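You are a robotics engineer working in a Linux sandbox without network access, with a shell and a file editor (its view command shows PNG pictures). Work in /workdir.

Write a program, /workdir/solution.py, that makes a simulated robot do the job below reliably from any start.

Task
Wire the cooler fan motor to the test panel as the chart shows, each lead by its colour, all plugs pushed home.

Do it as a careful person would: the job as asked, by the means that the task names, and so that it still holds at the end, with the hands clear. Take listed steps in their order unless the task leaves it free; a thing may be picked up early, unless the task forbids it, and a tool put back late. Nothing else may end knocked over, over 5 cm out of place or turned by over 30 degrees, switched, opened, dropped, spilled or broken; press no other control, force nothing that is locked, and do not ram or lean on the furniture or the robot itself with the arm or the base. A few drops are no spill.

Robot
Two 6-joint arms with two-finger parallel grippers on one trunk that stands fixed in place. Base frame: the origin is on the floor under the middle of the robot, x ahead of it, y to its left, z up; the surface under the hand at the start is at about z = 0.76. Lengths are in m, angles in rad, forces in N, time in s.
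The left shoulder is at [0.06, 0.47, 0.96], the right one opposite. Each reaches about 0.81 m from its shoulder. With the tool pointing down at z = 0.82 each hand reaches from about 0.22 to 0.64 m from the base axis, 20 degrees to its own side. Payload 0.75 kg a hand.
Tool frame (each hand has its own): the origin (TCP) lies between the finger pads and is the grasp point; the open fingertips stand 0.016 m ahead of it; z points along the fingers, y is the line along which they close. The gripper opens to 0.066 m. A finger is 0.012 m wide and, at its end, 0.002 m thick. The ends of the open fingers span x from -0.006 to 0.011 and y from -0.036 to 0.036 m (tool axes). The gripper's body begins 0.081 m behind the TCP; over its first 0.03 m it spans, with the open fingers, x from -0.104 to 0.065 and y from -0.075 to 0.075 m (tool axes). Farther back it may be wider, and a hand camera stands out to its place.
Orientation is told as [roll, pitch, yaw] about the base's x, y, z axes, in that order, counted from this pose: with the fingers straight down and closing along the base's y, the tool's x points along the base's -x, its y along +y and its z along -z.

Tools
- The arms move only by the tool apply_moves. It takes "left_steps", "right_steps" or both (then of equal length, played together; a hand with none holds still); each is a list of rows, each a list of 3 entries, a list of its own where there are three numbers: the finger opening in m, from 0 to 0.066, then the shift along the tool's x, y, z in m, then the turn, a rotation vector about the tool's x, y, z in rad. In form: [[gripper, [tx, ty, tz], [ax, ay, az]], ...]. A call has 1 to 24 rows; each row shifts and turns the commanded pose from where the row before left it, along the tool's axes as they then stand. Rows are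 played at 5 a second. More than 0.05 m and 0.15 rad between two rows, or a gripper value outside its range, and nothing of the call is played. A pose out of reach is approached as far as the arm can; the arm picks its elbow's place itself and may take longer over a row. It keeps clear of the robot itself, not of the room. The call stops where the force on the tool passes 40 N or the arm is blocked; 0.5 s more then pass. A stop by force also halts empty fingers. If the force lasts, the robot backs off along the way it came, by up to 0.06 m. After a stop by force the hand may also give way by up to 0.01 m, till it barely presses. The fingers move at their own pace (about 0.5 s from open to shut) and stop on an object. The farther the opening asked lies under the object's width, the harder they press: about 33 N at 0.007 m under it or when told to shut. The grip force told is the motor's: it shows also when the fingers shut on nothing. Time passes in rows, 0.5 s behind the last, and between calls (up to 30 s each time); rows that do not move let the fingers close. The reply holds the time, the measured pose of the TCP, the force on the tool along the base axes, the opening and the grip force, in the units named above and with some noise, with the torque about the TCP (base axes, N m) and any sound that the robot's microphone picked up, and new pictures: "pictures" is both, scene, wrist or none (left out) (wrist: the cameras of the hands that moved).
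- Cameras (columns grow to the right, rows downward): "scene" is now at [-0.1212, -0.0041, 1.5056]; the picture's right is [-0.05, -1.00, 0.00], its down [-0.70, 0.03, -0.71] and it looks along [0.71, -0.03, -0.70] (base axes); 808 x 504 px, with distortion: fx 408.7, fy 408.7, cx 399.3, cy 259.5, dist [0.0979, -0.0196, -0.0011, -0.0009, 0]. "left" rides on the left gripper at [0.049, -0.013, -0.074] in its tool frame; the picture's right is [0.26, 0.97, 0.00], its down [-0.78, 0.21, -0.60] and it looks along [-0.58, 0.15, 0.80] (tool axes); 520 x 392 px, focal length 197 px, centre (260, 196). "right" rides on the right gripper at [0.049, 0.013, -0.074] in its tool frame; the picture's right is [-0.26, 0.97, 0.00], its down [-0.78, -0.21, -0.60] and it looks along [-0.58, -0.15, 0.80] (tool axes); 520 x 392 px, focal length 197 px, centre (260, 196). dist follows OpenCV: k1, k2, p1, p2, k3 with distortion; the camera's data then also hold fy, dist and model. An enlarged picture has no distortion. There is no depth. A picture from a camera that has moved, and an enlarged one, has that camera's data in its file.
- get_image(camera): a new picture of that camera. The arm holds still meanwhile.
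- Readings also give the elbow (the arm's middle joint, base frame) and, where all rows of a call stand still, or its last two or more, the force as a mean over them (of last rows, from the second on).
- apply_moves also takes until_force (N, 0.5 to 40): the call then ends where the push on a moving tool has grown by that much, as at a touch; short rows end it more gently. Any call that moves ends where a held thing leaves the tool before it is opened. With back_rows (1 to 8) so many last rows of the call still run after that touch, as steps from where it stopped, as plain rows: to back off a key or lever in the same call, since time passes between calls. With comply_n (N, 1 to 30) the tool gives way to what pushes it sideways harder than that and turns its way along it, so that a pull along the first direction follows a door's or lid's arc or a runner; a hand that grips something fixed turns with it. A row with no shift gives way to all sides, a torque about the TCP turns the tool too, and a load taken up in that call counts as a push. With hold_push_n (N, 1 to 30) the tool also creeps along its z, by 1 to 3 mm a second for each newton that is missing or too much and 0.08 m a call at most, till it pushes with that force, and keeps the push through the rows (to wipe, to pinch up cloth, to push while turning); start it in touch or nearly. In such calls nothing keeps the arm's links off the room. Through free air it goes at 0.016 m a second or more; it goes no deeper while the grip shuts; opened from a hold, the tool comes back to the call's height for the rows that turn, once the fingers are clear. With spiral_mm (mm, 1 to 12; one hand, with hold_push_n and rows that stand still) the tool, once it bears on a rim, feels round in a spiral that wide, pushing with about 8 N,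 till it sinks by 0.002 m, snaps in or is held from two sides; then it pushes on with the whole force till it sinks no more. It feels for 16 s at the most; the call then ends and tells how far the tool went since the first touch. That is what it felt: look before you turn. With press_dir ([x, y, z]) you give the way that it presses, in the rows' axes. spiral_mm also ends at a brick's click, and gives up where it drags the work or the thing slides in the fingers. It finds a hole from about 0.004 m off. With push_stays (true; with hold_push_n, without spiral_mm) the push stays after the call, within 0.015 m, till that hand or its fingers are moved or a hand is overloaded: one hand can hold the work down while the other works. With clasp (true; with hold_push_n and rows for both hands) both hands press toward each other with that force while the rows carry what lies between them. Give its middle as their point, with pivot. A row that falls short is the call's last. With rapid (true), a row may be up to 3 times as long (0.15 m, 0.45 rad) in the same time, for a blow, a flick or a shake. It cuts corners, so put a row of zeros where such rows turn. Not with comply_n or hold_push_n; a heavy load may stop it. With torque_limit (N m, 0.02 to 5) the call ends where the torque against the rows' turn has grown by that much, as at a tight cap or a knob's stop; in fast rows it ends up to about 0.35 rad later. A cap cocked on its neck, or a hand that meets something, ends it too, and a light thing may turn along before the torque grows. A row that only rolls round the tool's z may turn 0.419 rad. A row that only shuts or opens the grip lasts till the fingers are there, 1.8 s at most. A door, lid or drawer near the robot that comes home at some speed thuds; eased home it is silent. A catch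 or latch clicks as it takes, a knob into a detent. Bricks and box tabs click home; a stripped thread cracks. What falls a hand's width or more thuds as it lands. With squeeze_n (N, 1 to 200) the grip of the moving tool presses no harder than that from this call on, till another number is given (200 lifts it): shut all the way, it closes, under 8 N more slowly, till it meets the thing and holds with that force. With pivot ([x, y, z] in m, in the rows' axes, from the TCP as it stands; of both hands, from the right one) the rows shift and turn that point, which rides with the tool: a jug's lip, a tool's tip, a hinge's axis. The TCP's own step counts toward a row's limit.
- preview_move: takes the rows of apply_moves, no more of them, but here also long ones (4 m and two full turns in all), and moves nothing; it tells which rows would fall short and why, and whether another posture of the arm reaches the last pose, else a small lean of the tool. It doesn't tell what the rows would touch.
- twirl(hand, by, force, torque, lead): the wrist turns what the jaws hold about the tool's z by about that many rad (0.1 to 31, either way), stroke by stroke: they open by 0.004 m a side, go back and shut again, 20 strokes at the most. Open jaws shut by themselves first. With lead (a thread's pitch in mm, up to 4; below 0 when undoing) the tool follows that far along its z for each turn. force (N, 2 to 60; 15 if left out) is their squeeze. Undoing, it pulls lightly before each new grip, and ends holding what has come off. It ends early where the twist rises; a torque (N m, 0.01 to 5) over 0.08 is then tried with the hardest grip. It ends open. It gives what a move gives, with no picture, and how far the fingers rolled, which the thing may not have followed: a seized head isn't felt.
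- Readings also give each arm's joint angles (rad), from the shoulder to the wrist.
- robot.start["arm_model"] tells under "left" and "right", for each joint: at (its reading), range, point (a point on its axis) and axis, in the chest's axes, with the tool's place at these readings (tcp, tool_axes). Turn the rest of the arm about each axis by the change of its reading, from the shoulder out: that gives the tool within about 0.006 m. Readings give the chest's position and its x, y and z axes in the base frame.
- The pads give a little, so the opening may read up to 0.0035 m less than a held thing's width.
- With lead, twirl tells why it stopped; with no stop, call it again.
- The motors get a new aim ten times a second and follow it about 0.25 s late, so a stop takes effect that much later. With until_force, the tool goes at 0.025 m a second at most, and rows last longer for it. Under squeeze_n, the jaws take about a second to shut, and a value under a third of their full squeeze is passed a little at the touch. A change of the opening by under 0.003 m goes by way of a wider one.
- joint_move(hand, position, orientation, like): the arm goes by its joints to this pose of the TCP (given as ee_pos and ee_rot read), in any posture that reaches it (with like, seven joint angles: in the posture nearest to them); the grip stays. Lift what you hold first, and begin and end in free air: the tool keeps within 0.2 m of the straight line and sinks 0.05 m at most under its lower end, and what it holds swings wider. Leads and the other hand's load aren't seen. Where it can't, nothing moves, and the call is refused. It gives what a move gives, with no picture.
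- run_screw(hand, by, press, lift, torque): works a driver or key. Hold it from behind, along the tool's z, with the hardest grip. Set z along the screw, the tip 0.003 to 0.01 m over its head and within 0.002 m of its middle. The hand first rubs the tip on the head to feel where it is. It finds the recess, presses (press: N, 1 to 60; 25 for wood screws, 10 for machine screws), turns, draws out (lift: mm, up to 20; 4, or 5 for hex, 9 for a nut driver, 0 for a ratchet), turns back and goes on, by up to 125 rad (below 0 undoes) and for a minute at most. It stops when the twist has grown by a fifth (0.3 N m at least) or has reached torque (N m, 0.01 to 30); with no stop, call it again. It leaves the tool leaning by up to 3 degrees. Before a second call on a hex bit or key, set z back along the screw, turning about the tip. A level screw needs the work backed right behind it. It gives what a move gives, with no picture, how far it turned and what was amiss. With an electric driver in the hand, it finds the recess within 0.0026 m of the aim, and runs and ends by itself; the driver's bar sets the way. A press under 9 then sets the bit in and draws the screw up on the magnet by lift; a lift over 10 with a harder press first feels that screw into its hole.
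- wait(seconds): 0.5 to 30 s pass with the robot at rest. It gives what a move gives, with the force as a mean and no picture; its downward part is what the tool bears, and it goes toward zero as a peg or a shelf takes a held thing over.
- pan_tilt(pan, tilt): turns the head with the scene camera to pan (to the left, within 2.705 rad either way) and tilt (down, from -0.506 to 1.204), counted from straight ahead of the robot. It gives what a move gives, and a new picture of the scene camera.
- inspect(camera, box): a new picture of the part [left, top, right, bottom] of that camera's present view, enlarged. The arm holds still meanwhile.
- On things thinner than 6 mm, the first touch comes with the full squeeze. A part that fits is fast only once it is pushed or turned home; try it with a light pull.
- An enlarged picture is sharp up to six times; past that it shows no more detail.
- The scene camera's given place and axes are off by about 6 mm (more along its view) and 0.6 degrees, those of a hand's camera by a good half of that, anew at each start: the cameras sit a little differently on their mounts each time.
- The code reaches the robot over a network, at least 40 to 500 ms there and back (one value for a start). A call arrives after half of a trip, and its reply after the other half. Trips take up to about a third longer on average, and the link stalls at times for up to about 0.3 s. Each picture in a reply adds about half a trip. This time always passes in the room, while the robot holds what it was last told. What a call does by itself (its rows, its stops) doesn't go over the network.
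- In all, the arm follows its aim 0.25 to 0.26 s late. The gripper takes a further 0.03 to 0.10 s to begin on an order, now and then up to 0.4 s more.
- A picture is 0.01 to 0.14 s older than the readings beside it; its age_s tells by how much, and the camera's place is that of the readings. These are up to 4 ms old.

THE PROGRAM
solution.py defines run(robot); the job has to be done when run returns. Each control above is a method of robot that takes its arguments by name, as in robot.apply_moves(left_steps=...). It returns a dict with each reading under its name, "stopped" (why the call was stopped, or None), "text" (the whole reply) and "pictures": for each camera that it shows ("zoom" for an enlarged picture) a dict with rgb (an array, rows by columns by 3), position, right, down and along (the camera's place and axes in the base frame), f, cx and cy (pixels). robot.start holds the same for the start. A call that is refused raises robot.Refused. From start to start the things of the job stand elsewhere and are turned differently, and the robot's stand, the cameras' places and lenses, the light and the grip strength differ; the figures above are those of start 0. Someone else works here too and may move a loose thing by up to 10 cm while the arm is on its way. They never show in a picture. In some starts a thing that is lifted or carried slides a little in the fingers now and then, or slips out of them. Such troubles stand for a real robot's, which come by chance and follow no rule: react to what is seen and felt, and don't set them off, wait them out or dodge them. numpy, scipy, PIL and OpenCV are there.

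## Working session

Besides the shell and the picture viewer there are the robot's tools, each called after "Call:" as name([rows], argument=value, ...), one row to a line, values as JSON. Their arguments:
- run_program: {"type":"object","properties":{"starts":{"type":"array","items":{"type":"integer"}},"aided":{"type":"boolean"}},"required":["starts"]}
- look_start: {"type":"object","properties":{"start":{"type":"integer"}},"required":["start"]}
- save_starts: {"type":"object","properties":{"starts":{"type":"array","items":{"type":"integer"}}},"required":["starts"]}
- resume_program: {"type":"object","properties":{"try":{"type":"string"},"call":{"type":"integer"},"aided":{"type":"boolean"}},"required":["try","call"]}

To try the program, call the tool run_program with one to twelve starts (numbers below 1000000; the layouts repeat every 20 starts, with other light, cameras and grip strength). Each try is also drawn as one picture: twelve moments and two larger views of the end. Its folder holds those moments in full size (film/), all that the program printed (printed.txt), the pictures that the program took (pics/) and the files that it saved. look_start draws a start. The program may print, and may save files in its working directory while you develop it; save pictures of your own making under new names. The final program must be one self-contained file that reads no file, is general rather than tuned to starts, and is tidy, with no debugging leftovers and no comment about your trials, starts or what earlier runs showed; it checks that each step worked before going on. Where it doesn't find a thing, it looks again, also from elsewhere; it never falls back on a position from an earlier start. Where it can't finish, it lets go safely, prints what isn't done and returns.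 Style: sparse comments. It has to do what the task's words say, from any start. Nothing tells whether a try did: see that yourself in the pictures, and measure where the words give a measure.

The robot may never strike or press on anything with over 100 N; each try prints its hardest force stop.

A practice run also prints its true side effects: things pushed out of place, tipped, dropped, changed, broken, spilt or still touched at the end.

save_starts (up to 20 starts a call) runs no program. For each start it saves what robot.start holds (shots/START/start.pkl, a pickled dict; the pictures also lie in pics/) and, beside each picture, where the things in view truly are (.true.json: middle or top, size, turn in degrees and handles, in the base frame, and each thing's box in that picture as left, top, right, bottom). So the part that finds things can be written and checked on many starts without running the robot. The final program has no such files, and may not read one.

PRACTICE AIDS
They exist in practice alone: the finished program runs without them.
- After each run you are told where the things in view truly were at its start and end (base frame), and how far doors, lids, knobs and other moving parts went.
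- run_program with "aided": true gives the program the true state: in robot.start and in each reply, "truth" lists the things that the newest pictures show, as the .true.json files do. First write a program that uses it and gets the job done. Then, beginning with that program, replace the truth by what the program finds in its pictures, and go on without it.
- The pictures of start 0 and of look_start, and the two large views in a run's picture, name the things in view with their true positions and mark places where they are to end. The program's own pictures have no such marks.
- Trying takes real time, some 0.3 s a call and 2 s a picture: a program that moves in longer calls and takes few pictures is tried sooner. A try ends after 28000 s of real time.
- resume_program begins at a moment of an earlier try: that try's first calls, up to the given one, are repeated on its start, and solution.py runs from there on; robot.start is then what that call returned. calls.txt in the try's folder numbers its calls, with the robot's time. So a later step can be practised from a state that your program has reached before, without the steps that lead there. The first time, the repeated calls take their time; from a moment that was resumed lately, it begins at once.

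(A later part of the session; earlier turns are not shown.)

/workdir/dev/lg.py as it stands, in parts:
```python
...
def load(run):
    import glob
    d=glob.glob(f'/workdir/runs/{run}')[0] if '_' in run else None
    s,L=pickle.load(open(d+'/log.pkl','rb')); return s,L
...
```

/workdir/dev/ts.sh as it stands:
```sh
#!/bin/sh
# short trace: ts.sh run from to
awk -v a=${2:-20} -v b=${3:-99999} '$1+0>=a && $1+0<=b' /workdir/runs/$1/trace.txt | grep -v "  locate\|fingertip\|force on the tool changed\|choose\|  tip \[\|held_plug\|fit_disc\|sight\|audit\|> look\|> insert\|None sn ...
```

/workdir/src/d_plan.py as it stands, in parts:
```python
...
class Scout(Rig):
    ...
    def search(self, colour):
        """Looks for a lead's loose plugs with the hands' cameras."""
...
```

View /workdir/pics/a.png

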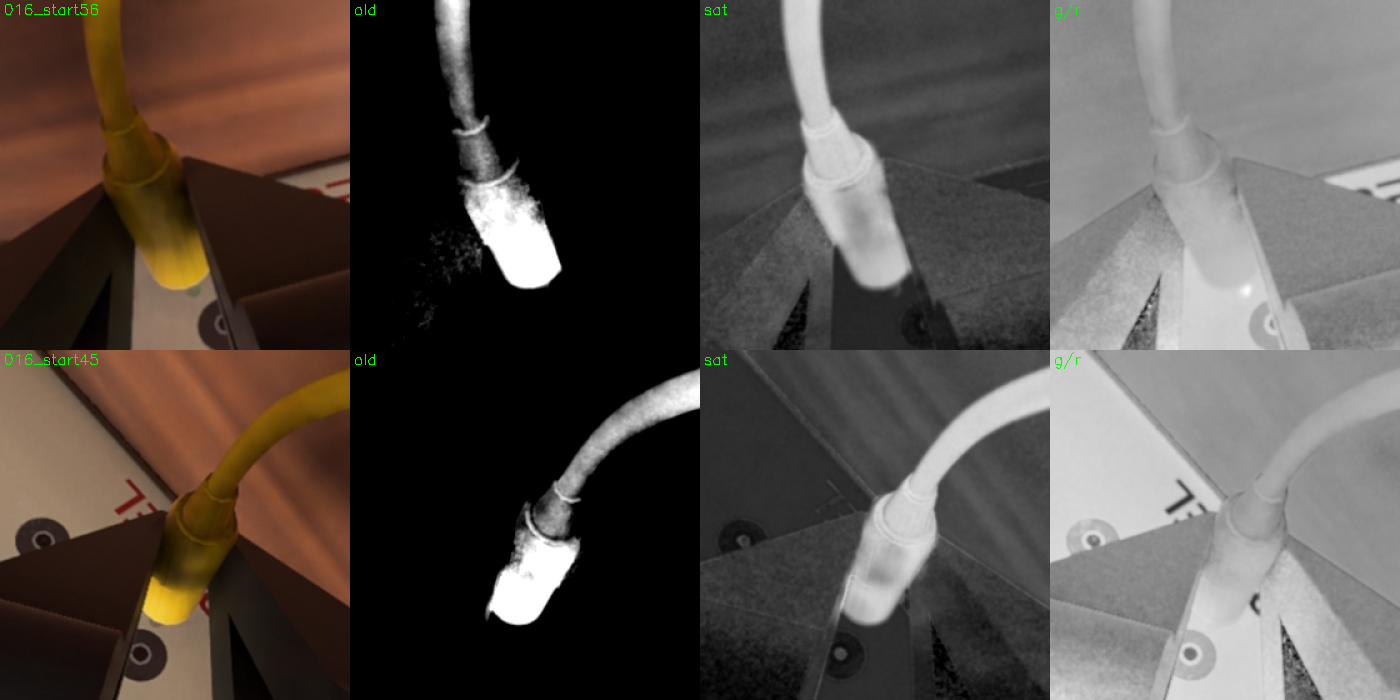

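```bash
cd /workdir; cat dev/m1.py; cat dev/lg.py; cat dev/end.py; cat dev/leads.py; cat dev/g4.py; cat dev/rp.py
```

```text
import sys; sys.path.insert(0,'dev')
from lg import *
exec(''.join(open('src/'+f).read() for f in ('a_base.py','b_vision.py')))
ims=[]
for run,i,pts in (('016_start56',88,[(225,130),(215,100),(245,165),(270,210),(150,100),(300,100),(200,50)]),('016_start45',84,[(285,130),(295,110),(275,160),(255,200),(400,150),(250,60)])):
    s,L=load(run); im=pic(L,i); f=cv2.GaussianBlur(im[:,:,::-1].astype(np.float32),(0,0),0.7)
    print([tuple(int(c) for c in f[y,x]) for x,y in pts])
    r,g,b=np.moveaxis(f,-1,0)
    g3=lambda m:np.repeat((255*np.clip(m,0,1)).astype(np.uint8)[...,None],3,-1)
    ims+=[(im[:280,120:400],run),(g3(likeness(f,'yellow'))[:280,120:400],'old'),(g3((g-b)/(g+8))[:280,120:400],'sat'),(g3(g/(r+1))[:280,120:400],'g/r')]
mont(ims,4,350)
import pickle,cv2,numpy as np,sys
def load(run):
    import glob
    d=glob.glob(f'/workdir/runs/{run}')[0] if '_' in run else None
    s,L=pickle.load(open(d+'/log.pkl','rb')); return s,L
def pic(L,i):
    p=list(L[i-1][2]['pictures'].values())[0]; return cv2.imdecode(p['rgb'],1)[:,:,::-1].copy()
def mont(ims,cols,w,out='/workdir/pics/a.png'):
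    h=max(int(i.shape[0]*w/i.shape[1]) for i,_ in ims); T=[]
    for i,t in ims:
        c=np.zeros((h,w,3),np.uint8); j=cv2.resize(i,(w,int(i.shape[0]*w/i.shape[1])),interpolation=cv2.INTER_AREA); c[:j.shape[0]]=j; cv2.putText(c,str(t),(3,14),0,0.5,(0,255,0),1); T.append(c)
    while len(T)%cols: T.append(T[0]*0)
    cv2.imwrite(out,np.vstack([np.hstack(T[k:k+cols]) for k in range(0,len(T),cols)]))
if __name__=='__main__':
    cols,w=int(sys.argv[1]),int(sys.argv[2]); ims=[]
    for a in sys.argv[3:]:
        if '_' in a: s,L=load(a); name=a[9:]
        elif '-' in a:
            lo,hi=map(int,a.split('-')); ims+=[(pic(L,i),f'{name}:{i}') for i in range(lo,min(hi,len(L))+1) if not isinstance(L[i-1][2],str) and L[i-1][2]['pictures']]
        else: ims.append((pic(L,int(a)),f'{name}:{a}'))
    mont(ims,cols,w)
import sys,glob; sys.path.insert(0,'dev')
from lg import *
ims=[]
for d in sorted(glob.glob('runs/%s_*'%sys.argv[1])):
    if len(sys.argv)>4 and d[14:] not in sys.argv[4:]: continue
    st,L=load(d[5:]); idx=[i+1 for i,(n,k,r) in enumerate(L) if n=='inspect' and k.get('camera')=='scene']
    w=[(L[i-1][1]['box'][2]-L[i-1][1]['box'][0]) for i in idx]
    j=[n for n in range(len(idx)-2) if idx[n+2]==idx[n]+2][-1]
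    ims.append((pic(L,idx[j]),d[14:]))
mont(ims,int(sys.argv[2]),int(sys.argv[3]))
import sys,glob; sys.path.insert(0,'dev')
from lg import *
for d in sys.argv[1:]:
    st,L=load(d); T={}
    for n,k,r in L[-3:]:
        for t in r.get('truth',[]):
            if 'test lead' in t['name']: T[t['name']]=t
    for t in T.values(): print(d[9:],{k:v for k,v in t.items() if k not in('box',)})
import sys; sys.path.insert(0,'/workdir/dev')
from rp import *
import numpy as np
ims=[]
for a in sys.argv[1:]:
    run,ns=a.split(':'); ns=list(map(int,ns.split(','))); m=module(run); last={}
    def hook(m,job,i,n,k,r): last.update(i=i,r=r)
    _h=m.held_plug
    def held(v,colour,guess,_h=_h,m=m,ns=ns,run=run):
        res=_h(v,colour,guess)
        if last['i'] in ns:
            p,rot=v.tool; im=np.clip(255*(v.image/255)**0.8,0,255).astype(np.uint8)[:,:,::-1].copy()
            pts=m.outline(v,p+rot@res.centre,rot@res.axis)[0]; hid=v.behind_fingers(pts)
            for (x,y),h in zip(v.project(pts),hid): cv2.circle(im,(int(x),int(y)),1,(0,0,255) if h else (0,255,0),-1)
            ims.append((im,run[9:]+':%d'%last['i']))
            T=[t for t in last['r']['truth'] if t['name']==colour+' banana plug' and m.norm(np.array(t['centre'])-p)<0.03]
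            print(run,last['i'],'guess pitch %.0f'%np.degrees(np.arcsin(guess.axis[2])),'fit %.0f'%np.degrees(np.arcsin(res.axis[2])),'world tilt %.0f'%(90+np.degrees(np.arcsin((rot@res.axis)[2]))),res.score,[(t['tilt'],((p+rot@(res.centre+0.002*res.axis)-t['centre'])*1e3).round(1)) for t in T])
        return res
    m.held_plug=held
    replay(run,hook,upto=max(ns),m=m)
mont(ims,3,520)
import sys; sys.path.insert(0,'/workdir/dev')
from lg import *
import glob, types
class End(BaseException): pass
class Replay:
    class Refused(Exception): pass
    def __init__(s,run,hook=None,upto=10**9):
        s.start,s.L=load(run); s.i=0; s.hook=hook; s.upto=upto
    def __getattr__(s,name):
        def call(**k):
            if s.i>=min(len(s.L),s.upto): raise End
            n,kk,r=s.L[s.i]; s.i+=1
            if n!=name: print('replay diverged at',s.i,n,name); raise End
            if isinstance(r,str): raise s.Refused(r)
            r=dict(r,pictures={c:dict(p,rgb=cv2.imdecode(p['rgb'],1)) for c,p in r.get('pictures',{}).items()})
            if s.hook: s.hook(s.i,n,kk,r)
            return r
        return call
def module(run):
    m=types.ModuleType('sol'); path=f'/workdir/runs/{run}/solution.py' if '_' in run else run
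    exec(compile(open(path).read(),path,'exec'),m.__dict__); return m
def replay(run,hook=None,upto=10**9,m=None):
    m=m or module(run); R=Replay(run,None,upto); m.REC[0]=rec=m.Recorder(R); job=m.Job(rec)
    if hook: R.hook=lambda i,n,k,r: hook(m,job,i,n,k,r)
    try: job.work()
    except End: pass
    except Exception as e: print('ended',repr(e))
    return m,job,R
```

```bash
cd /workdir; dev/ts.sh 016_start41
```

```text
 23 > pick (yellow, 0.7 left t16 s0 [344.4 201.6 765.8],[-0.12 -0.99 0.01],0.99) RUN))
 28 td -> -0.0018
 31 > hang (left, yellow, RUN, 0)
 39 PEEK touch tcp (298,-104,510) yaw -58 tilt 84 (286,-95,25|16|128)
 42 PEEK laid tcp (259,282,97) yaw 35 tilt 50 (280,-76,6|90|-155)
 64 push (left, RUN, 0.0000, 0.0003) -> True
 70 > pick (yellow, 0.9 right t26 s0 [276. -66.7 765.8],[0.72 -0.69 -0.01],1.00) OUT))
 75 td -> -0.0022
 100 push (right, OUT, 0.0000, 0.0003) -> True
 106 > pick (blue, 0.7 left t21 s0 [484.3 198.5 765.8],[0.04 -1. 0. ],0.95) START))
 111 td -> -0.0017
 114 > hang (left, blue, START, 0)
 122 PEEK touch tcp (321,-148,427) yaw -43 tilt 93 (315,-146,25|14|142)
 125 PEEK laid tcp (257,157,97) yaw 36 tilt 46 (309,-134,6|90|-149)
 132 > lay (left, blue)
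 134 td -> -0.0017
 140 > pick (blue, 0.3 left t21 s0 [302. 165.6 765.8],[1. 0.05 -0.01],0.98) START))
 145 td -> -0.0015
 155 > lay (left, blue)
 157 td -> -0.0016
 163 > pick (blue, 0.3 left t21 s0 [289.6 207.9 765.8],[0.88 0.48 -0.01],0.95) START))
 168 td -> -0.0015
 192 push (left, START, 0.0000, 0.0003) -> True
 198 > pick (blue, 1.1 right t26 s-12 [275.1 -79.3 765.8],[0.91 -0.42 -0. ],0.98) 2.5 uF))
 203 td -> -0.0019
 228 push (right, 2.5 uF, 0.0000, 0.0003) -> True
 234 > pick (black, 1.6 right t36 s0 [467.6 -362.1 765.9],[-0. 1. -0.],0.95) N))
 241 td -> -0.0026
 244 > hang (right, black, N, 0)
 253 PEEK touch tcp (323,16,339) yaw 9 tilt 66 (283,9,24|21|5)
 255 PEEK laid tcp (315,-223,101) yaw -40 tilt 70 (288,2,6|90|-21)
 276 > regrip (right, N)
 283 push (right, N, 0.3491, 0.0003) -> True
 289 > unplug (N)
 304 ! None pop 
 305 pull (right, N) -> True
 307 > hang (right, black, N, 0.0300)
 315 PEEK touch tcp (286,-5,361) yaw -5 tilt 83 (283,-7,25|13|-7)
 317 PEEK laid tcp (316,-250,100) yaw -40 tilt 57 (275,-27,7|85|-2)
 339 push (right, N, 0.1745, 0.0003) -> True
 345 > unplug (N)
 358 ! None pop 
 359 pull (right, N) -> True
 361 > hang (right, black, N, -0.0200)
 369 PEEK touch tcp (315,-3,362) yaw -6 tilt 84 (310,-3,26|11|9)
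 371 PEEK laid tcp (315,-245,96) yaw -40 tilt 57 (294,-26,7|84|162)
 393 push (right, N, 0.1745, 0.0003) -> True
 399 > unplug (N)
 413 ! None pop 
 414 pull (right, N) -> True
 416 > hang (right, black, N, 0)
 424 PEEK touch tcp (302,3,362) yaw -6 tilt 83 (298,5,26|9|25)
 426 PEEK laid tcp (319,-239,100) yaw -40 tilt 57 (286,-20,6|86|173)
 448 push (right, N, 0.1745, 0.0003) -> True
 454 > unplug (N)
 469 ! None pop 
 470 pull (right, N) -> True
 472 > hang (right, black, N, 0.0300)
 480 PEEK touch tcp (286,-4,360) yaw -5 tilt 81 (280,-4,26|7|35)
 482 PEEK laid tcp (315,-248,99) yaw -40 tilt 55 (272,-30,7|85|179)
 505 push (right, N, 0.1745, 0.0003) -> True
 511 > unplug (N)
 525 ! None pop 
 526 pull (right, N) -> True
 528 > hang (right, black, N, -0.0200)
 536 PEEK touch tcp (314,-3,362) yaw -6 tilt 83 (327,-19,90|45|27)
 538 PEEK laid tcp (316,-243,97) yaw -40 tilt 56 (320,-28,66|114|-157)
 561 push (right, N, 0.1745, 0.0003) -> True
 567 > search (black)
 570 > pick (black, 0.6 right t21 s0 [597.1 -471.5 765.8],[0.57 -0.82 -0. ],0.78) COM))
 572 spot SETBACK the black plug is not where it was seen
 576 > pick (red, 1.1 right t26 s0 [280.4 -349.7 765.8],[-0.25 0.97 0. ],0.95) IN))
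 581 td -> -0.0015
 609 push (right, IN, -0.1745, 0.0003) -> True
 615 > pick (red, 0.2 right t26 s0 [331.2 -309. 765.8],[0.91 -0.42 -0. ],0.99) L))
 620 td -> -0.0021
 644 push (right, L, 0.0000, 0.0003) -> True
 650 > search (black)
 653 > unplug (N)
 668 ! None pop 
 669 pull (right, N) -> True
 671 > hang (right, black, N, 0)
 679 PEEK touch tcp (301,5,362) yaw -6 tilt 83 (298,5,26|6|32)
 681 PEEK laid tcp (316,-239,97) yaw -40 tilt 56 (289,-21,6|86|177)
 704 push (right, N, 0.1745, 0.0003) -> True
 710 > unplug (N)
 724 ! None pop 
 725 pull (right, N) -> True
 727 > hang (right, black, N, 0.0300)
 735 PEEK touch tcp (287,-6,362) yaw -6 tilt 84 (281,-6,26|5|44)
 737 PEEK laid tcp (316,-251,97) yaw -40 tilt 58 (277,-30,7|84|-177)
 758 push (right, N, 0.1745, 0.0003) -> True
 764 > unplug (N)
 778 ! None pop 
 779 pull (right, N) -> True
 781 > hang (right, black, N, -0.0200)
 789 PEEK touch tcp (314,-1,362) yaw -6 tilt 82 (311,-2,26|5|46)
 791 PEEK laid tcp (316,-244,97) yaw -41 tilt 56 (304,-24,7|83|179)
 814 push (right, N, 0.1745, 0.0003) -> True
 820 > search (black)
 823 > unplug (N)
 839 ! None pop 
 840 pull (right, N) -> True
 842 > hang (right, black, N, 0)
 850 PEEK touch tcp (302,10,362) yaw 8 tilt 82 (301,12,26|6|65)
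 852 PEEK laid tcp (317,-232,99) yaw -41 tilt 56 (288,-10,6|90|-177)
 874 push (right, N, 0.1745, 0.0003) -> True
 880 > unplug (N)
 895 ! None pop 
 896 pull (right, N) -> True
 898 > hang (right, black, N, 0.0300)
 906 PEEK touch tcp (287,-6,362) yaw -6 tilt 83 (281,-18,26|6|43)
 908 PEEK laid tcp (312,-249,99) yaw -41 tilt 56 (275,-44,7|82|-174)
 932 push (right, N, 0.1745, 0.0003) -> True
 938 > tuck (RUN)
 944 > tuck (OUT)
 951 > tuck (START)
 957 > tuck (2.5 uF)
```

```bash
cd /workdir; grep -n "TRUTH\|loose_plugs\|choose" runs/016_start41/trace.txt | sed -n 1,60p | cut -c1-260 | sed -n 14,40p; python3 dev/lg.py 3 520 016_start41 2 287 343 397 452 565
```

```text
152: 163   TRUTH bla(425,-358,6|90) bla(469,-357,6|90) blu(271,-87,6|90) blu(290,211,7|86) red(281,-346,6|90) red(324,-336,6|90) yel(306,90,42|90) yel(370,-186,42|90)
154: 163   loose_plugs (blue, (view, view, view)) -> (Plug([270.5 -85.9 765.8],[ 0.46 -0.89 -0.  ],0.99), Plug([289.6 207.9 765.8],[ 0.88  0.48 -0.01],0.95))
155: 163   choose (blue, (Plug([270.5 -85.9 765.8],[ 0.46 -0.89 -0.  ],0.99), Plug([289.6 207.9 765.8],[ 0.88  0.48 -0.01],0.95)), (Plug([270.5 -85.9 765.8],[ 0.46 -0.89 -0.  ],0.99), Plug([289.6 207.9 765.8],[ 0.88  0.48 -0.01],0.95))) -> Plan(0.3 left t21 s0
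187: 198   TRUTH bla(425,-358,6|90) bla(469,-357,6|90) blu(277,-79,6|90) blu(308,50,42|90) red(281,-346,6|90) red(324,-336,6|90) yel(306,90,42|90) yel(370,-186,42|90)
189: 198   loose_plugs (blue, (view, view, view)) -> (Plug([275.1 -79.3 765.8],[ 0.91 -0.42 -0.  ],0.98))
190: 198   choose (blue, (Plug([275.1 -79.3 765.8],[ 0.91 -0.42 -0.  ],0.98)), (Plug([275.1 -79.3 765.8],[ 0.91 -0.42 -0.  ],0.98))) -> Plan(1.1 right t26 s-12 Plug([275.1 -79.3 765.8],[ 0.91 -0.42 -0.  ],0.98) 2.5 uF)
223: 234   TRUTH bla(425,-358,6|90) bla(469,-357,6|90) blu(308,50,42|90) blu(374,-144,42|90) red(281,-346,6|90) red(324,-336,6|90) yel(306,90,42|90) yel(370,-186,42|90)
225: 234   loose_plugs (black, (view, view, view)) -> (Plug([ 423.7 -363.2  765.9],[-0.02  1.   -0.  ],0.98), Plug([ 467.6 -362.1  765.9],[-0.  1. -0.],0.95))
226: 234   choose (black, (Plug([ 423.7 -363.2  765.9],[-0.02  1.   -0.  ],0.98), Plug([ 467.6 -362.1  765.9],[-0.  1. -0.],0.95)), (Plug([ 423.7 -363.2  765.9],[-0.02  1.   -0.  ],0.98), Plug([ 467.6 -362.1  765.9],[-0.  1. -0.],0.95))) -> Plan(1.6 right t36 
271: 289   TRUTH bla(299,41,6|90) bla(382,-61,42|89) blu(308,50,42|90) blu(374,-144,42|90) red(281,-346,6|90) red(324,-336,6|90) yel(306,90,42|90) yel(370,-186,42|90)
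273: 289   loose_plugs (black, (view, view, view)) -> (Plug([296.3  36.8 765.8],[ 0.76  0.66 -0.  ],0.81))
274: 289   choose (black, (Plug([296.3  36.8 765.8],[ 0.76  0.66 -0.  ],0.81)), (Plug([296.3  36.8 765.8],[ 0.76  0.66 -0.  ],0.81))) -> None
322: 345   TRUTH bla(300,31,6|90) bla(383,-60,42|90) blu(308,50,42|90) blu(374,-144,42|90) red(281,-346,6|90) red(324,-336,6|90) yel(306,90,42|90) yel(370,-186,42|90)
324: 345   loose_plugs (black, (view, view, view)) -> (Plug([298.8  27.6 765.8],[ 0.72  0.69 -0.  ],0.98))
325: 345   choose (black, (Plug([298.8  27.6 765.8],[ 0.72  0.69 -0.  ],0.98)), (Plug([298.8  27.6 765.8],[ 0.72  0.69 -0.  ],0.98))) -> None
371: 399   TRUTH bla(298,42,6|90) bla(383,-61,42|89) blu(308,50,42|90) blu(374,-144,42|90) red(281,-346,6|90) red(324,-336,6|90) yel(306,90,42|90) yel(370,-186,42|90)
373: 399   loose_plugs (black, (view, view, view)) -> (Plug([295.   36.7 765.8],[ 0.68  0.73 -0.  ],0.76))
374: 399   choose (black, (Plug([295.   36.7 765.8],[ 0.68  0.73 -0.  ],0.76)), (Plug([295.   36.7 765.8],[ 0.68  0.73 -0.  ],0.76))) -> None
421: 454   TRUTH bla(300,40,6|90) bla(383,-61,42|90) blu(308,50,42|90) blu(374,-144,42|90) red(281,-346,6|90) red(324,-336,6|90) yel(306,90,42|90) yel(370,-186,42|90)
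423: 454   loose_plugs (black, (view, view, view)) -> (Plug([296.9  34.4 765.8],[ 0.63  0.77 -0.  ],0.77))
424: 454   choose (black, (Plug([296.9  34.4 765.8],[ 0.63  0.77 -0.  ],0.77)), (Plug([296.9  34.4 765.8],[ 0.63  0.77 -0.  ],0.77))) -> None
473: 511   TRUTH bla(302,32,6|90) bla(383,-61,42|89) blu(308,50,42|90) blu(374,-144,42|90) red(281,-346,6|90) red(324,-336,6|90) yel(306,90,42|90) yel(370,-186,42|90)
475: 511   loose_plugs (black, (view, view, view)) -> (Plug([301.9  30.2 765.9],[0.63 0.78 0.  ],0.87))
476: 511   choose (black, (Plug([301.9  30.2 765.9],[0.63 0.78 0.  ],0.87)), (Plug([301.9  30.2 765.9],[0.63 0.78 0.  ],0.87))) -> None
524: 567   TRUTH bla(353,-19,6|90) bla(382,-61,42|89) blu(308,50,42|90) blu(374,-144,42|91) red(281,-346,6|90) red(324,-336,6|90) yel(306,90,42|90) yel(370,-186,42|90)
526: 567   loose_plugs (black, (view, view, view)) -> ()
528: 569   loose_plugs (black, (view)) -> (Plug([ 597.1 -471.5  765.8],[ 0.57 -0.82 -0.  ],0.78))Traceback (most recent call last):
  File "/workdir/dev/lg.py", line 20, in <module>
    else: ims.append((pic(L,int(a)),f'{name}:{a}'))
                      ~~~^^^^^^^^^^
  File "/workdir/dev/lg.py", line 7, in pic
    p=list(L[i-1][2]['pictures'].values())[0]; return cv2.imdecode(p['rgb'],1)[:,:,::-1].copy()
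      ~~~~~~~~~~~~~~~~~~~~~~~~~~~~~~~~~~~~^^^
IndexError: list index out of range
```

```bash
cd /workdir; python3 dev/lg.py 2 780 016_start41 2-2 232-232 253-253 255-255 287-287 343-343
```

```text
(no output)
```

View /workdir/pics/a.png

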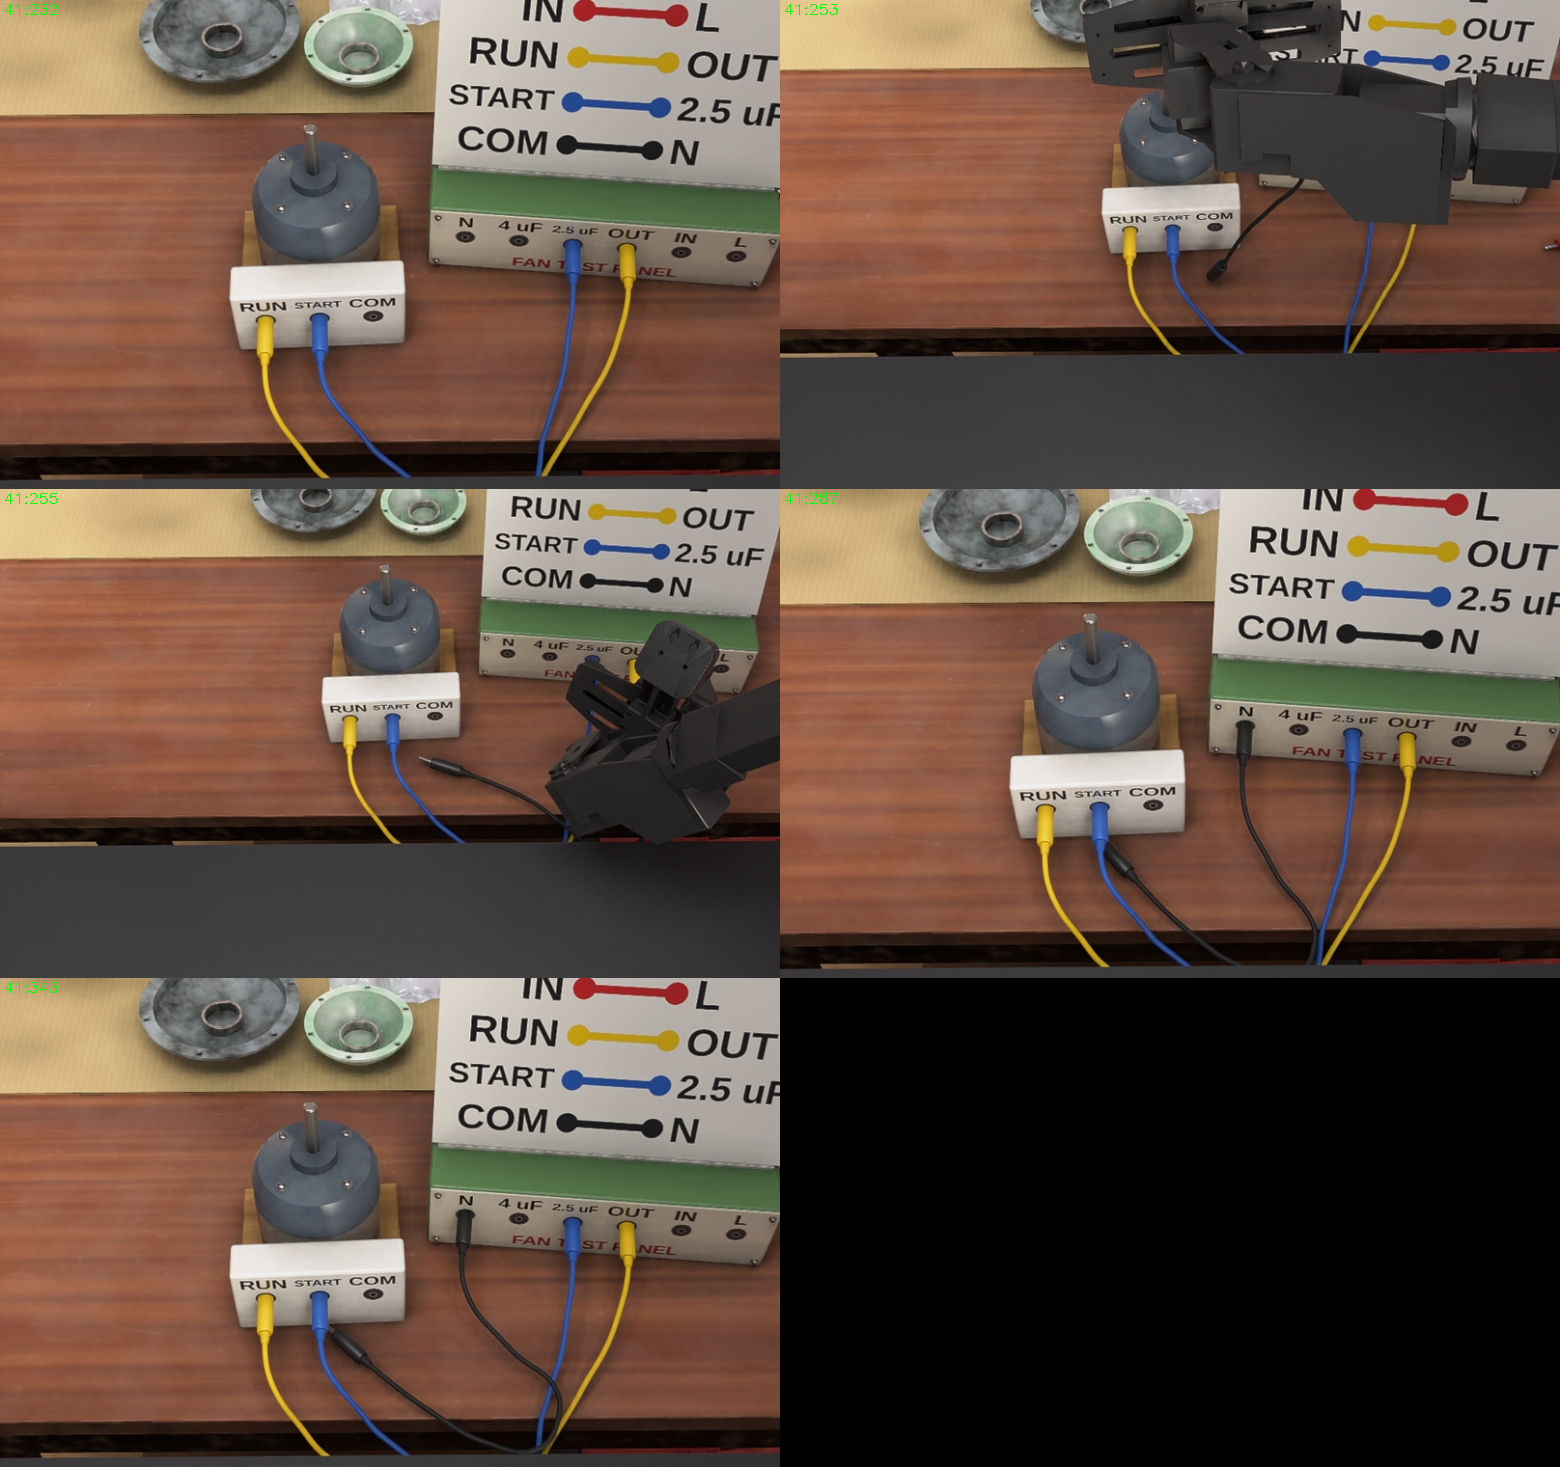

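```bash
cd /workdir; cat > dev/bb.py <<'EOF'
import sys,glob,re; import numpy as np
for colour in sys.argv[1].split(','):
  print(colour)
  for d in sorted(sum((glob.glob(f'runs/{r}_*') for r in sys.argv[2:]),[])):
    L=open(d+'/trace.txt').read().split('\n'); out=[]; n=0
    for i,l in enumerate(L):
        m=re.search(r'> hang \((\w+), %s, ([^,]+),'%colour,l)
        if not m: continue
        laid=next((x for x in L[i:] if 'PEEK laid' in x),''); lb=re.findall(r'\((-?\d+),(-?\d+),(-?\d+)\|',laid)
        j=next((k for k in range(i,len(L)) if 'TRUTH' in L[k]),None)
        if j is None: continue
        P=[(c,int(x),int(y),int(z)) for c,x,y,z in re.findall(r'(\w+)\((-?\d+),(-?\d+),(-?\d+)\|',L[j])]
        A=[p for p in P if p[0]==colour[:3] and 40<=p[3]<=44]; B=[p for p in P if p[0]==colour[:3] and not 40<=p[3]<=44]
        if not A or not B: out.append('-'); continue
        A,B=A[0],B[0]; S=[p for p in P if 40<=p[3]<=44 and p!=A]
        near=min(S,key=lambda p:abs(p[2]-B[2])) if S else None
        nx=next((x for x in L[j:] if '> pick' in x or '> unplug' in x or '> search' in x),''); c=re.search(r'Plan\(([\d.]+)',nx)
        out.append('%s %s A(%d,%d) laid(%s) B(%d,%d,%d) dy %d near %s -> %s'%(m[1][0],m[2],A[1],A[2],','.join(lb[0][:2]) if lb else '',*B[1:],B[2]-A[2],near and (near[0],B[1]-near[1],B[2]-near[2]),c[1] if c else nx[7:14]))
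        n+=1
        if n==2: break
    for o in out: print(' ',d[5:8],d[14:],o)
EOF
python3 dev/bb.py black,blue,yellow,red 015 016
```

```text
black
  015 21 r N A(382,-61) laid(303,85) B(304,84,6) dy 145 near ('yel', -2, -6) -> unplug 
  015 21 r N A(377,-63) laid(259,100) B(261,99,6) dy 162 near ('yel', -45, 9) -> unplug 
  015 22 r N A(317,22) laid(276,84) B(274,88,6) dy 66 near ('blu', -24, -55) -> 2.5
  015 26 r N A(381,63) laid(325,165) B(323,167,6) dy 104 near ('blu', -64, -18) -> 3.5
  015 29 r N A(307,-49) laid(276,45) B(271,42,6) dy 91 near ('blu', -60, -61) -> 0.6
  015 33 r N A(325,61) laid(266,135) B(268,142,6) dy 81 near ('blu', -55, -54) -> 0.6
  015 36 -
  015 36 r N A(357,-47) laid(249,-5) B(248,-1,6) dy 46 near ('blu', -75, -74) -> 3.4
  016 41 r N A(382,-61) laid(288,2) B(299,41,6) dy 102 near ('blu', -9, -9) -> unplug 
  016 41 r N A(383,-60) laid(275,-27) B(300,31,6) dy 91 near ('blu', -8, -19) -> unplug 
  016 42 r N A(317,22) laid(250,103) B(247,105,6) dy 83 near ('blu', -52, -38) -> 1.9
  016 43 r N A(335,78) laid(292,157) B(290,160,6) dy 82 near ('blu', -61, -30) -> 1.4
  016 44 r N A(491,-25) laid(427,92) B(427,94,6) dy 119 near ('yel', -65, -51) -> 0.5
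  016 45 r N A(411,51) laid(345,187) B(358,181,7) dy 130 near ('blu', -78, 4) -> 3.5
  016 46 r N A(381,63) laid(334,148) B(330,150,6) dy 87 near ('blu', -58, -35) -> 0.3
  016 49 r N A(307,-49) laid(268,36) B(264,33,6) dy 82 near ('blu', -66, -70) -> 1.0
  016 50 r N A(325,-12) laid(275,82) B(273,83,6) dy 95 near ('blu', -51, -41) -> 0.3
  016 53 r N A(324,61) laid(272,156) B(269,157,6) dy 96 near ('blu', -54, -39) -> 0.7
  016 54 r N A(333,4) laid(273,91) B(270,93,6) dy 89 near ('blu', -42, -38) -> 1.6
  016 55 r N A(374,72) laid(317,157) B(329,141,7) dy 69 near ('blu', -51, -70) -> 1.4
  016 56 -
  016 56 l N A(324,-62) laid(262,6) B(269,13,7) dy 75 near ('blu', -54, -61) -> 0.5
blue
  015 21 l START A(308,50) laid(303,-97) B(298,-89,6) dy -139 near ('yel', -72, 97) -> 0.3
  015 22 l START A(298,143) laid(285,-37) B(282,-32,6) dy -175 near ('yel', -34, 72) -> 0.4
  015 26 l START A(387,185) laid(295,-65) B(302,-60,6) dy -245 near ('yel', -88, 3) -> 0.3
  015 29 l START A(331,103) laid(276,-101) B(276,-101,6) dy -204 near ('yel', -41, 74) -> 2.4
  015 33 l START A(323,196) laid(249,-72) B(246,-67,6) dy -263 near ('yel', -88, -2) -> 2.7
  015 36 l START A(323,74) laid(280,-45) B(278,-47,6) dy -121 near ('yel', -55, 140) -> 0.9
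  016 41 -
  016 42 l START A(299,143) laid(316,-75) B(309,-66,6) dy -209 near ('yel', -7, 38) -> 3.0
  016 43 l START A(351,191) laid(297,20) B(299,25,6) dy -166 near ('yel', -14, 71) -> 0.5
  016 44 -
  016 44 -
  016 44 -
  016 45 l START A(436,177) laid(370,-46) B(370,-48,6) dy -225 near ('yel', -61, -265) -> 0.9
  016 46 l START A(388,185) laid(311,-1) B(312,-8,6) dy -193 near ('yel', -79, 55) -> search 
  016 49 l START A(330,103) laid(276,-110) B(286,-106,6) dy -209 near ('yel', -31, 69) -> 3.5
  016 50 l START A(324,124) laid(267,-74) B(268,-71,8) dy -195 near ('yel', -66, 67) -> 1.2
  016 53 l START A(323,196) laid(273,6) B(272,7,6) dy -189 near ('yel', -62, 72) -> 0.7
  016 54 l START A(312,131) laid(269,-82) B(268,-79,6) dy -210 near ('yel', -64, 43) -> 1.5
  016 55 l START A(380,211) laid(296,1) B(278,61,6) dy -150 near ('yel', -83, 115) -> 0.9
  016 56 l START A(323,74) laid(254,-108) B(253,-113,6) dy -187 near ('yel', -73, -227) -> 1.3
yellow
  015 21 l RUN A(306,90) laid(256,-19) B(270,1,8) dy -89 near None -> 2.8
  015 22 l RUN A(297,184) laid(280,-5) B(275,6,6) dy -178 near None -> 0.8
  015 26 l RUN A(388,225) laid(355,9) B(355,9,6) dy -216 near None -> 2.0
  015 33 l RUN A(318,236) laid(274,-15) B(273,-16,6) dy -252 near None -> 0.7
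  015 36 l RUN A(326,114) laid(242,-7) B(244,-6,6) dy -120 near None -> 3.5
  016 41 l RUN A(306,90) laid(280,-76) B(277,-67,6) dy -157 near None -> 0.9
  016 42 l RUN A(297,183) laid(283,-9) B(278,1,6) dy -182 near None -> 0.4
  016 43 l RUN A(349,230) laid(285,-17) B(268,-31,6) dy -261 near None -> 0.9
  016 44 l RUN A(495,145) laid(409,-34) B(405,-35,6) dy -180 near None -> 3.1
  016 45 l RUN A(431,217) laid(361,12) B(357,12,6) dy -205 near None -> 1.8
  016 45 l RUN A(431,217) laid(296,57) B(296,58,9) dy -159 near None -> 4.3
  016 46 l RUN A(388,225) laid(334,-6) B(332,-7,6) dy -232 near None -> 1.2
  016 50 l RUN A(328,164) laid(273,-28) B(268,-29,6) dy -193 near None -> 1.0
  016 53 l RUN A(318,236) laid(281,-36) B(276,-36,6) dy -272 near None -> 0.5
  016 54 l RUN A(310,171) laid(273,-38) B(269,-33,6) dy -204 near None -> 2.0
  016 55 l RUN A(384,251) laid(294,-32) B(289,-33,6) dy -284 near None -> 0.6
  016 56 l RUN A(326,114) laid(263,-79) B(263,-81,6) dy -195 near None -> 0.9
  016 56 l RUN A(326,114) laid(267,-73) B(261,-70,6) dy -184 near None -> 0.7
red
  016 42 r IN A(316,-146) laid(297,-361) B(293,-344,6) dy -198 near ('yel', -23, -240) -> 0.3
  016 43 r IN A(306,-87) laid(289,-237) B(291,-237,6) dy -150 near ('yel', -22, -191) -> 0.8
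```

```bash
cd /workdir; ls shots | head -30; cat dev/lay2.py | head -40; python3 - <<'EOF'
import json,glob
f=sorted(glob.glob('shots/0/**/*.true.json',recursive=True)); print(f)
t=json.load(open([x for x in f if 'scene' in x][0]))
for x in (t if isinstance(t,list) else t['things']): print({k:v for k,v in x.items() if k!='box'}) if any(w in x['name'] for w in('panel','motor','yellow')) else print(x['name'])
EOF
```

```text
0
1
10
11
12
13
14
15
16
17
18
19
2
3
4
5
6
7
8
9
import json,numpy as np,glob,cv2
ims=[]
for s in range(20):
    T={}
    for f in glob.glob(f'shots/{s}/pics/*true.json'):
        for t in json.load(open(f))['things']:
            T[(t['name'],tuple(t['centre']))]=t
    W,H=390,210; im=np.full((H,W,3),235,np.uint8)
    def P(p): return (int(W/2-p[1]*320),int(H-(p[0]-0.08)*320))
    cv2.line(im,P((0.21,.6)),P((0.21,-.6)),(180,180,180),1)
    for k,t in T.items():
        n=t['name']; col={'yel':(0,190,220),'blu':(220,80,0),'red':(0,0,220),'bla':(0,0,0)}.get(n[:3],(0,140,0))
        if 'plug' in n: cv2.circle(im,P(t['centre']),3,col,-1)
        elif 'corners' in t: cv2.polylines(im,[np.array([P(c) for c in t['corners']])],True,col,1)
        elif 'size' in t:
            a=np.radians(t['yaw']); u=np.array([np.cos(a),np.sin(a)]); v=np.array([-u[1],u[0]]); c=np.array(t['centre'][:2])
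            cv2.polylines(im,[np.array([P(c+i*u*t['size'][0]/2+j*v*t['size'][1]/2) for i,j in ((1,1),(1,-1),(-1,-1),(-1,1))])],True,col,1)
    cv2.putText(im,str(s),(3,14),0,.5,(0,0,0),1); cv2.rectangle(im,(0,0),(W-1,H-1),(0,0,0),1); ims.append(im)
cv2.imwrite('pics/a.png',np.vstack([np.hstack(ims[i:i+4]) for i in range(0,20,4)]))
['shots/0/pics/000_left.true.json', 'shots/0/pics/000_right.true.json', 'shots/0/pics/000_scene.true.json']
red test lead
red banana plug
red banana plug
{'name': 'yellow test lead', 'centre': [0.369, 0.282, 0.762], 'corners': [[0.351, 0.382, 0.762], [0.346, 0.167, 0.766], [0.39, 0.167, 0.766], [0.388, 0.383, 0.762]], 'top_z': 0.766}
{'name': 'yellow banana plug', 'centre': [0.346, 0.143, 0.766], 'size': [0.011, 0.011, 0.052], 'yaw': -1.0, 'tilt': 90, 'foot_top_z': [0.76, 0.771]}
{'name': 'yellow banana plug', 'centre': [0.39, 0.143, 0.766], 'size': [0.011, 0.011, 0.052], 'yaw': -1.0, 'tilt': 90, 'foot_top_z': [0.76, 0.771]}
blue test lead
blue banana plug
blue banana plug
black test lead
black banana plug
black banana plug
{'name': 'cooler fan motor', 'centre': [0.495, 0.141, 0.843], 'size': [0.128, 0.13, 0.165], 'yaw': -86.0, 'tilt': 0, 'foot_top_z': [0.76, 0.925]}
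wiring chart
{'name': 'fan test panel', 'centre': [0.515, -0.118, 0.797], 'size': [0.27, 0.125, 0.074], 'yaw': -89.0, 'tilt': 0, 'foot_top_z': [0.76, 0.834]}
{'name': 'green motor cover', 'centre': [0.675, 0.075, 0.778], 'size': [0.09, 0.086, 0.031], 'yaw': 90.0, 'tilt': 0, 'foot_top_z': [0.763, 0.794]}
```

```bash
cd /workdir; sed -i 's/W,H=390,210/W,H=390,200/' dev/lay2.py; python3 dev/lay2.py
```

```text
(no output)
```

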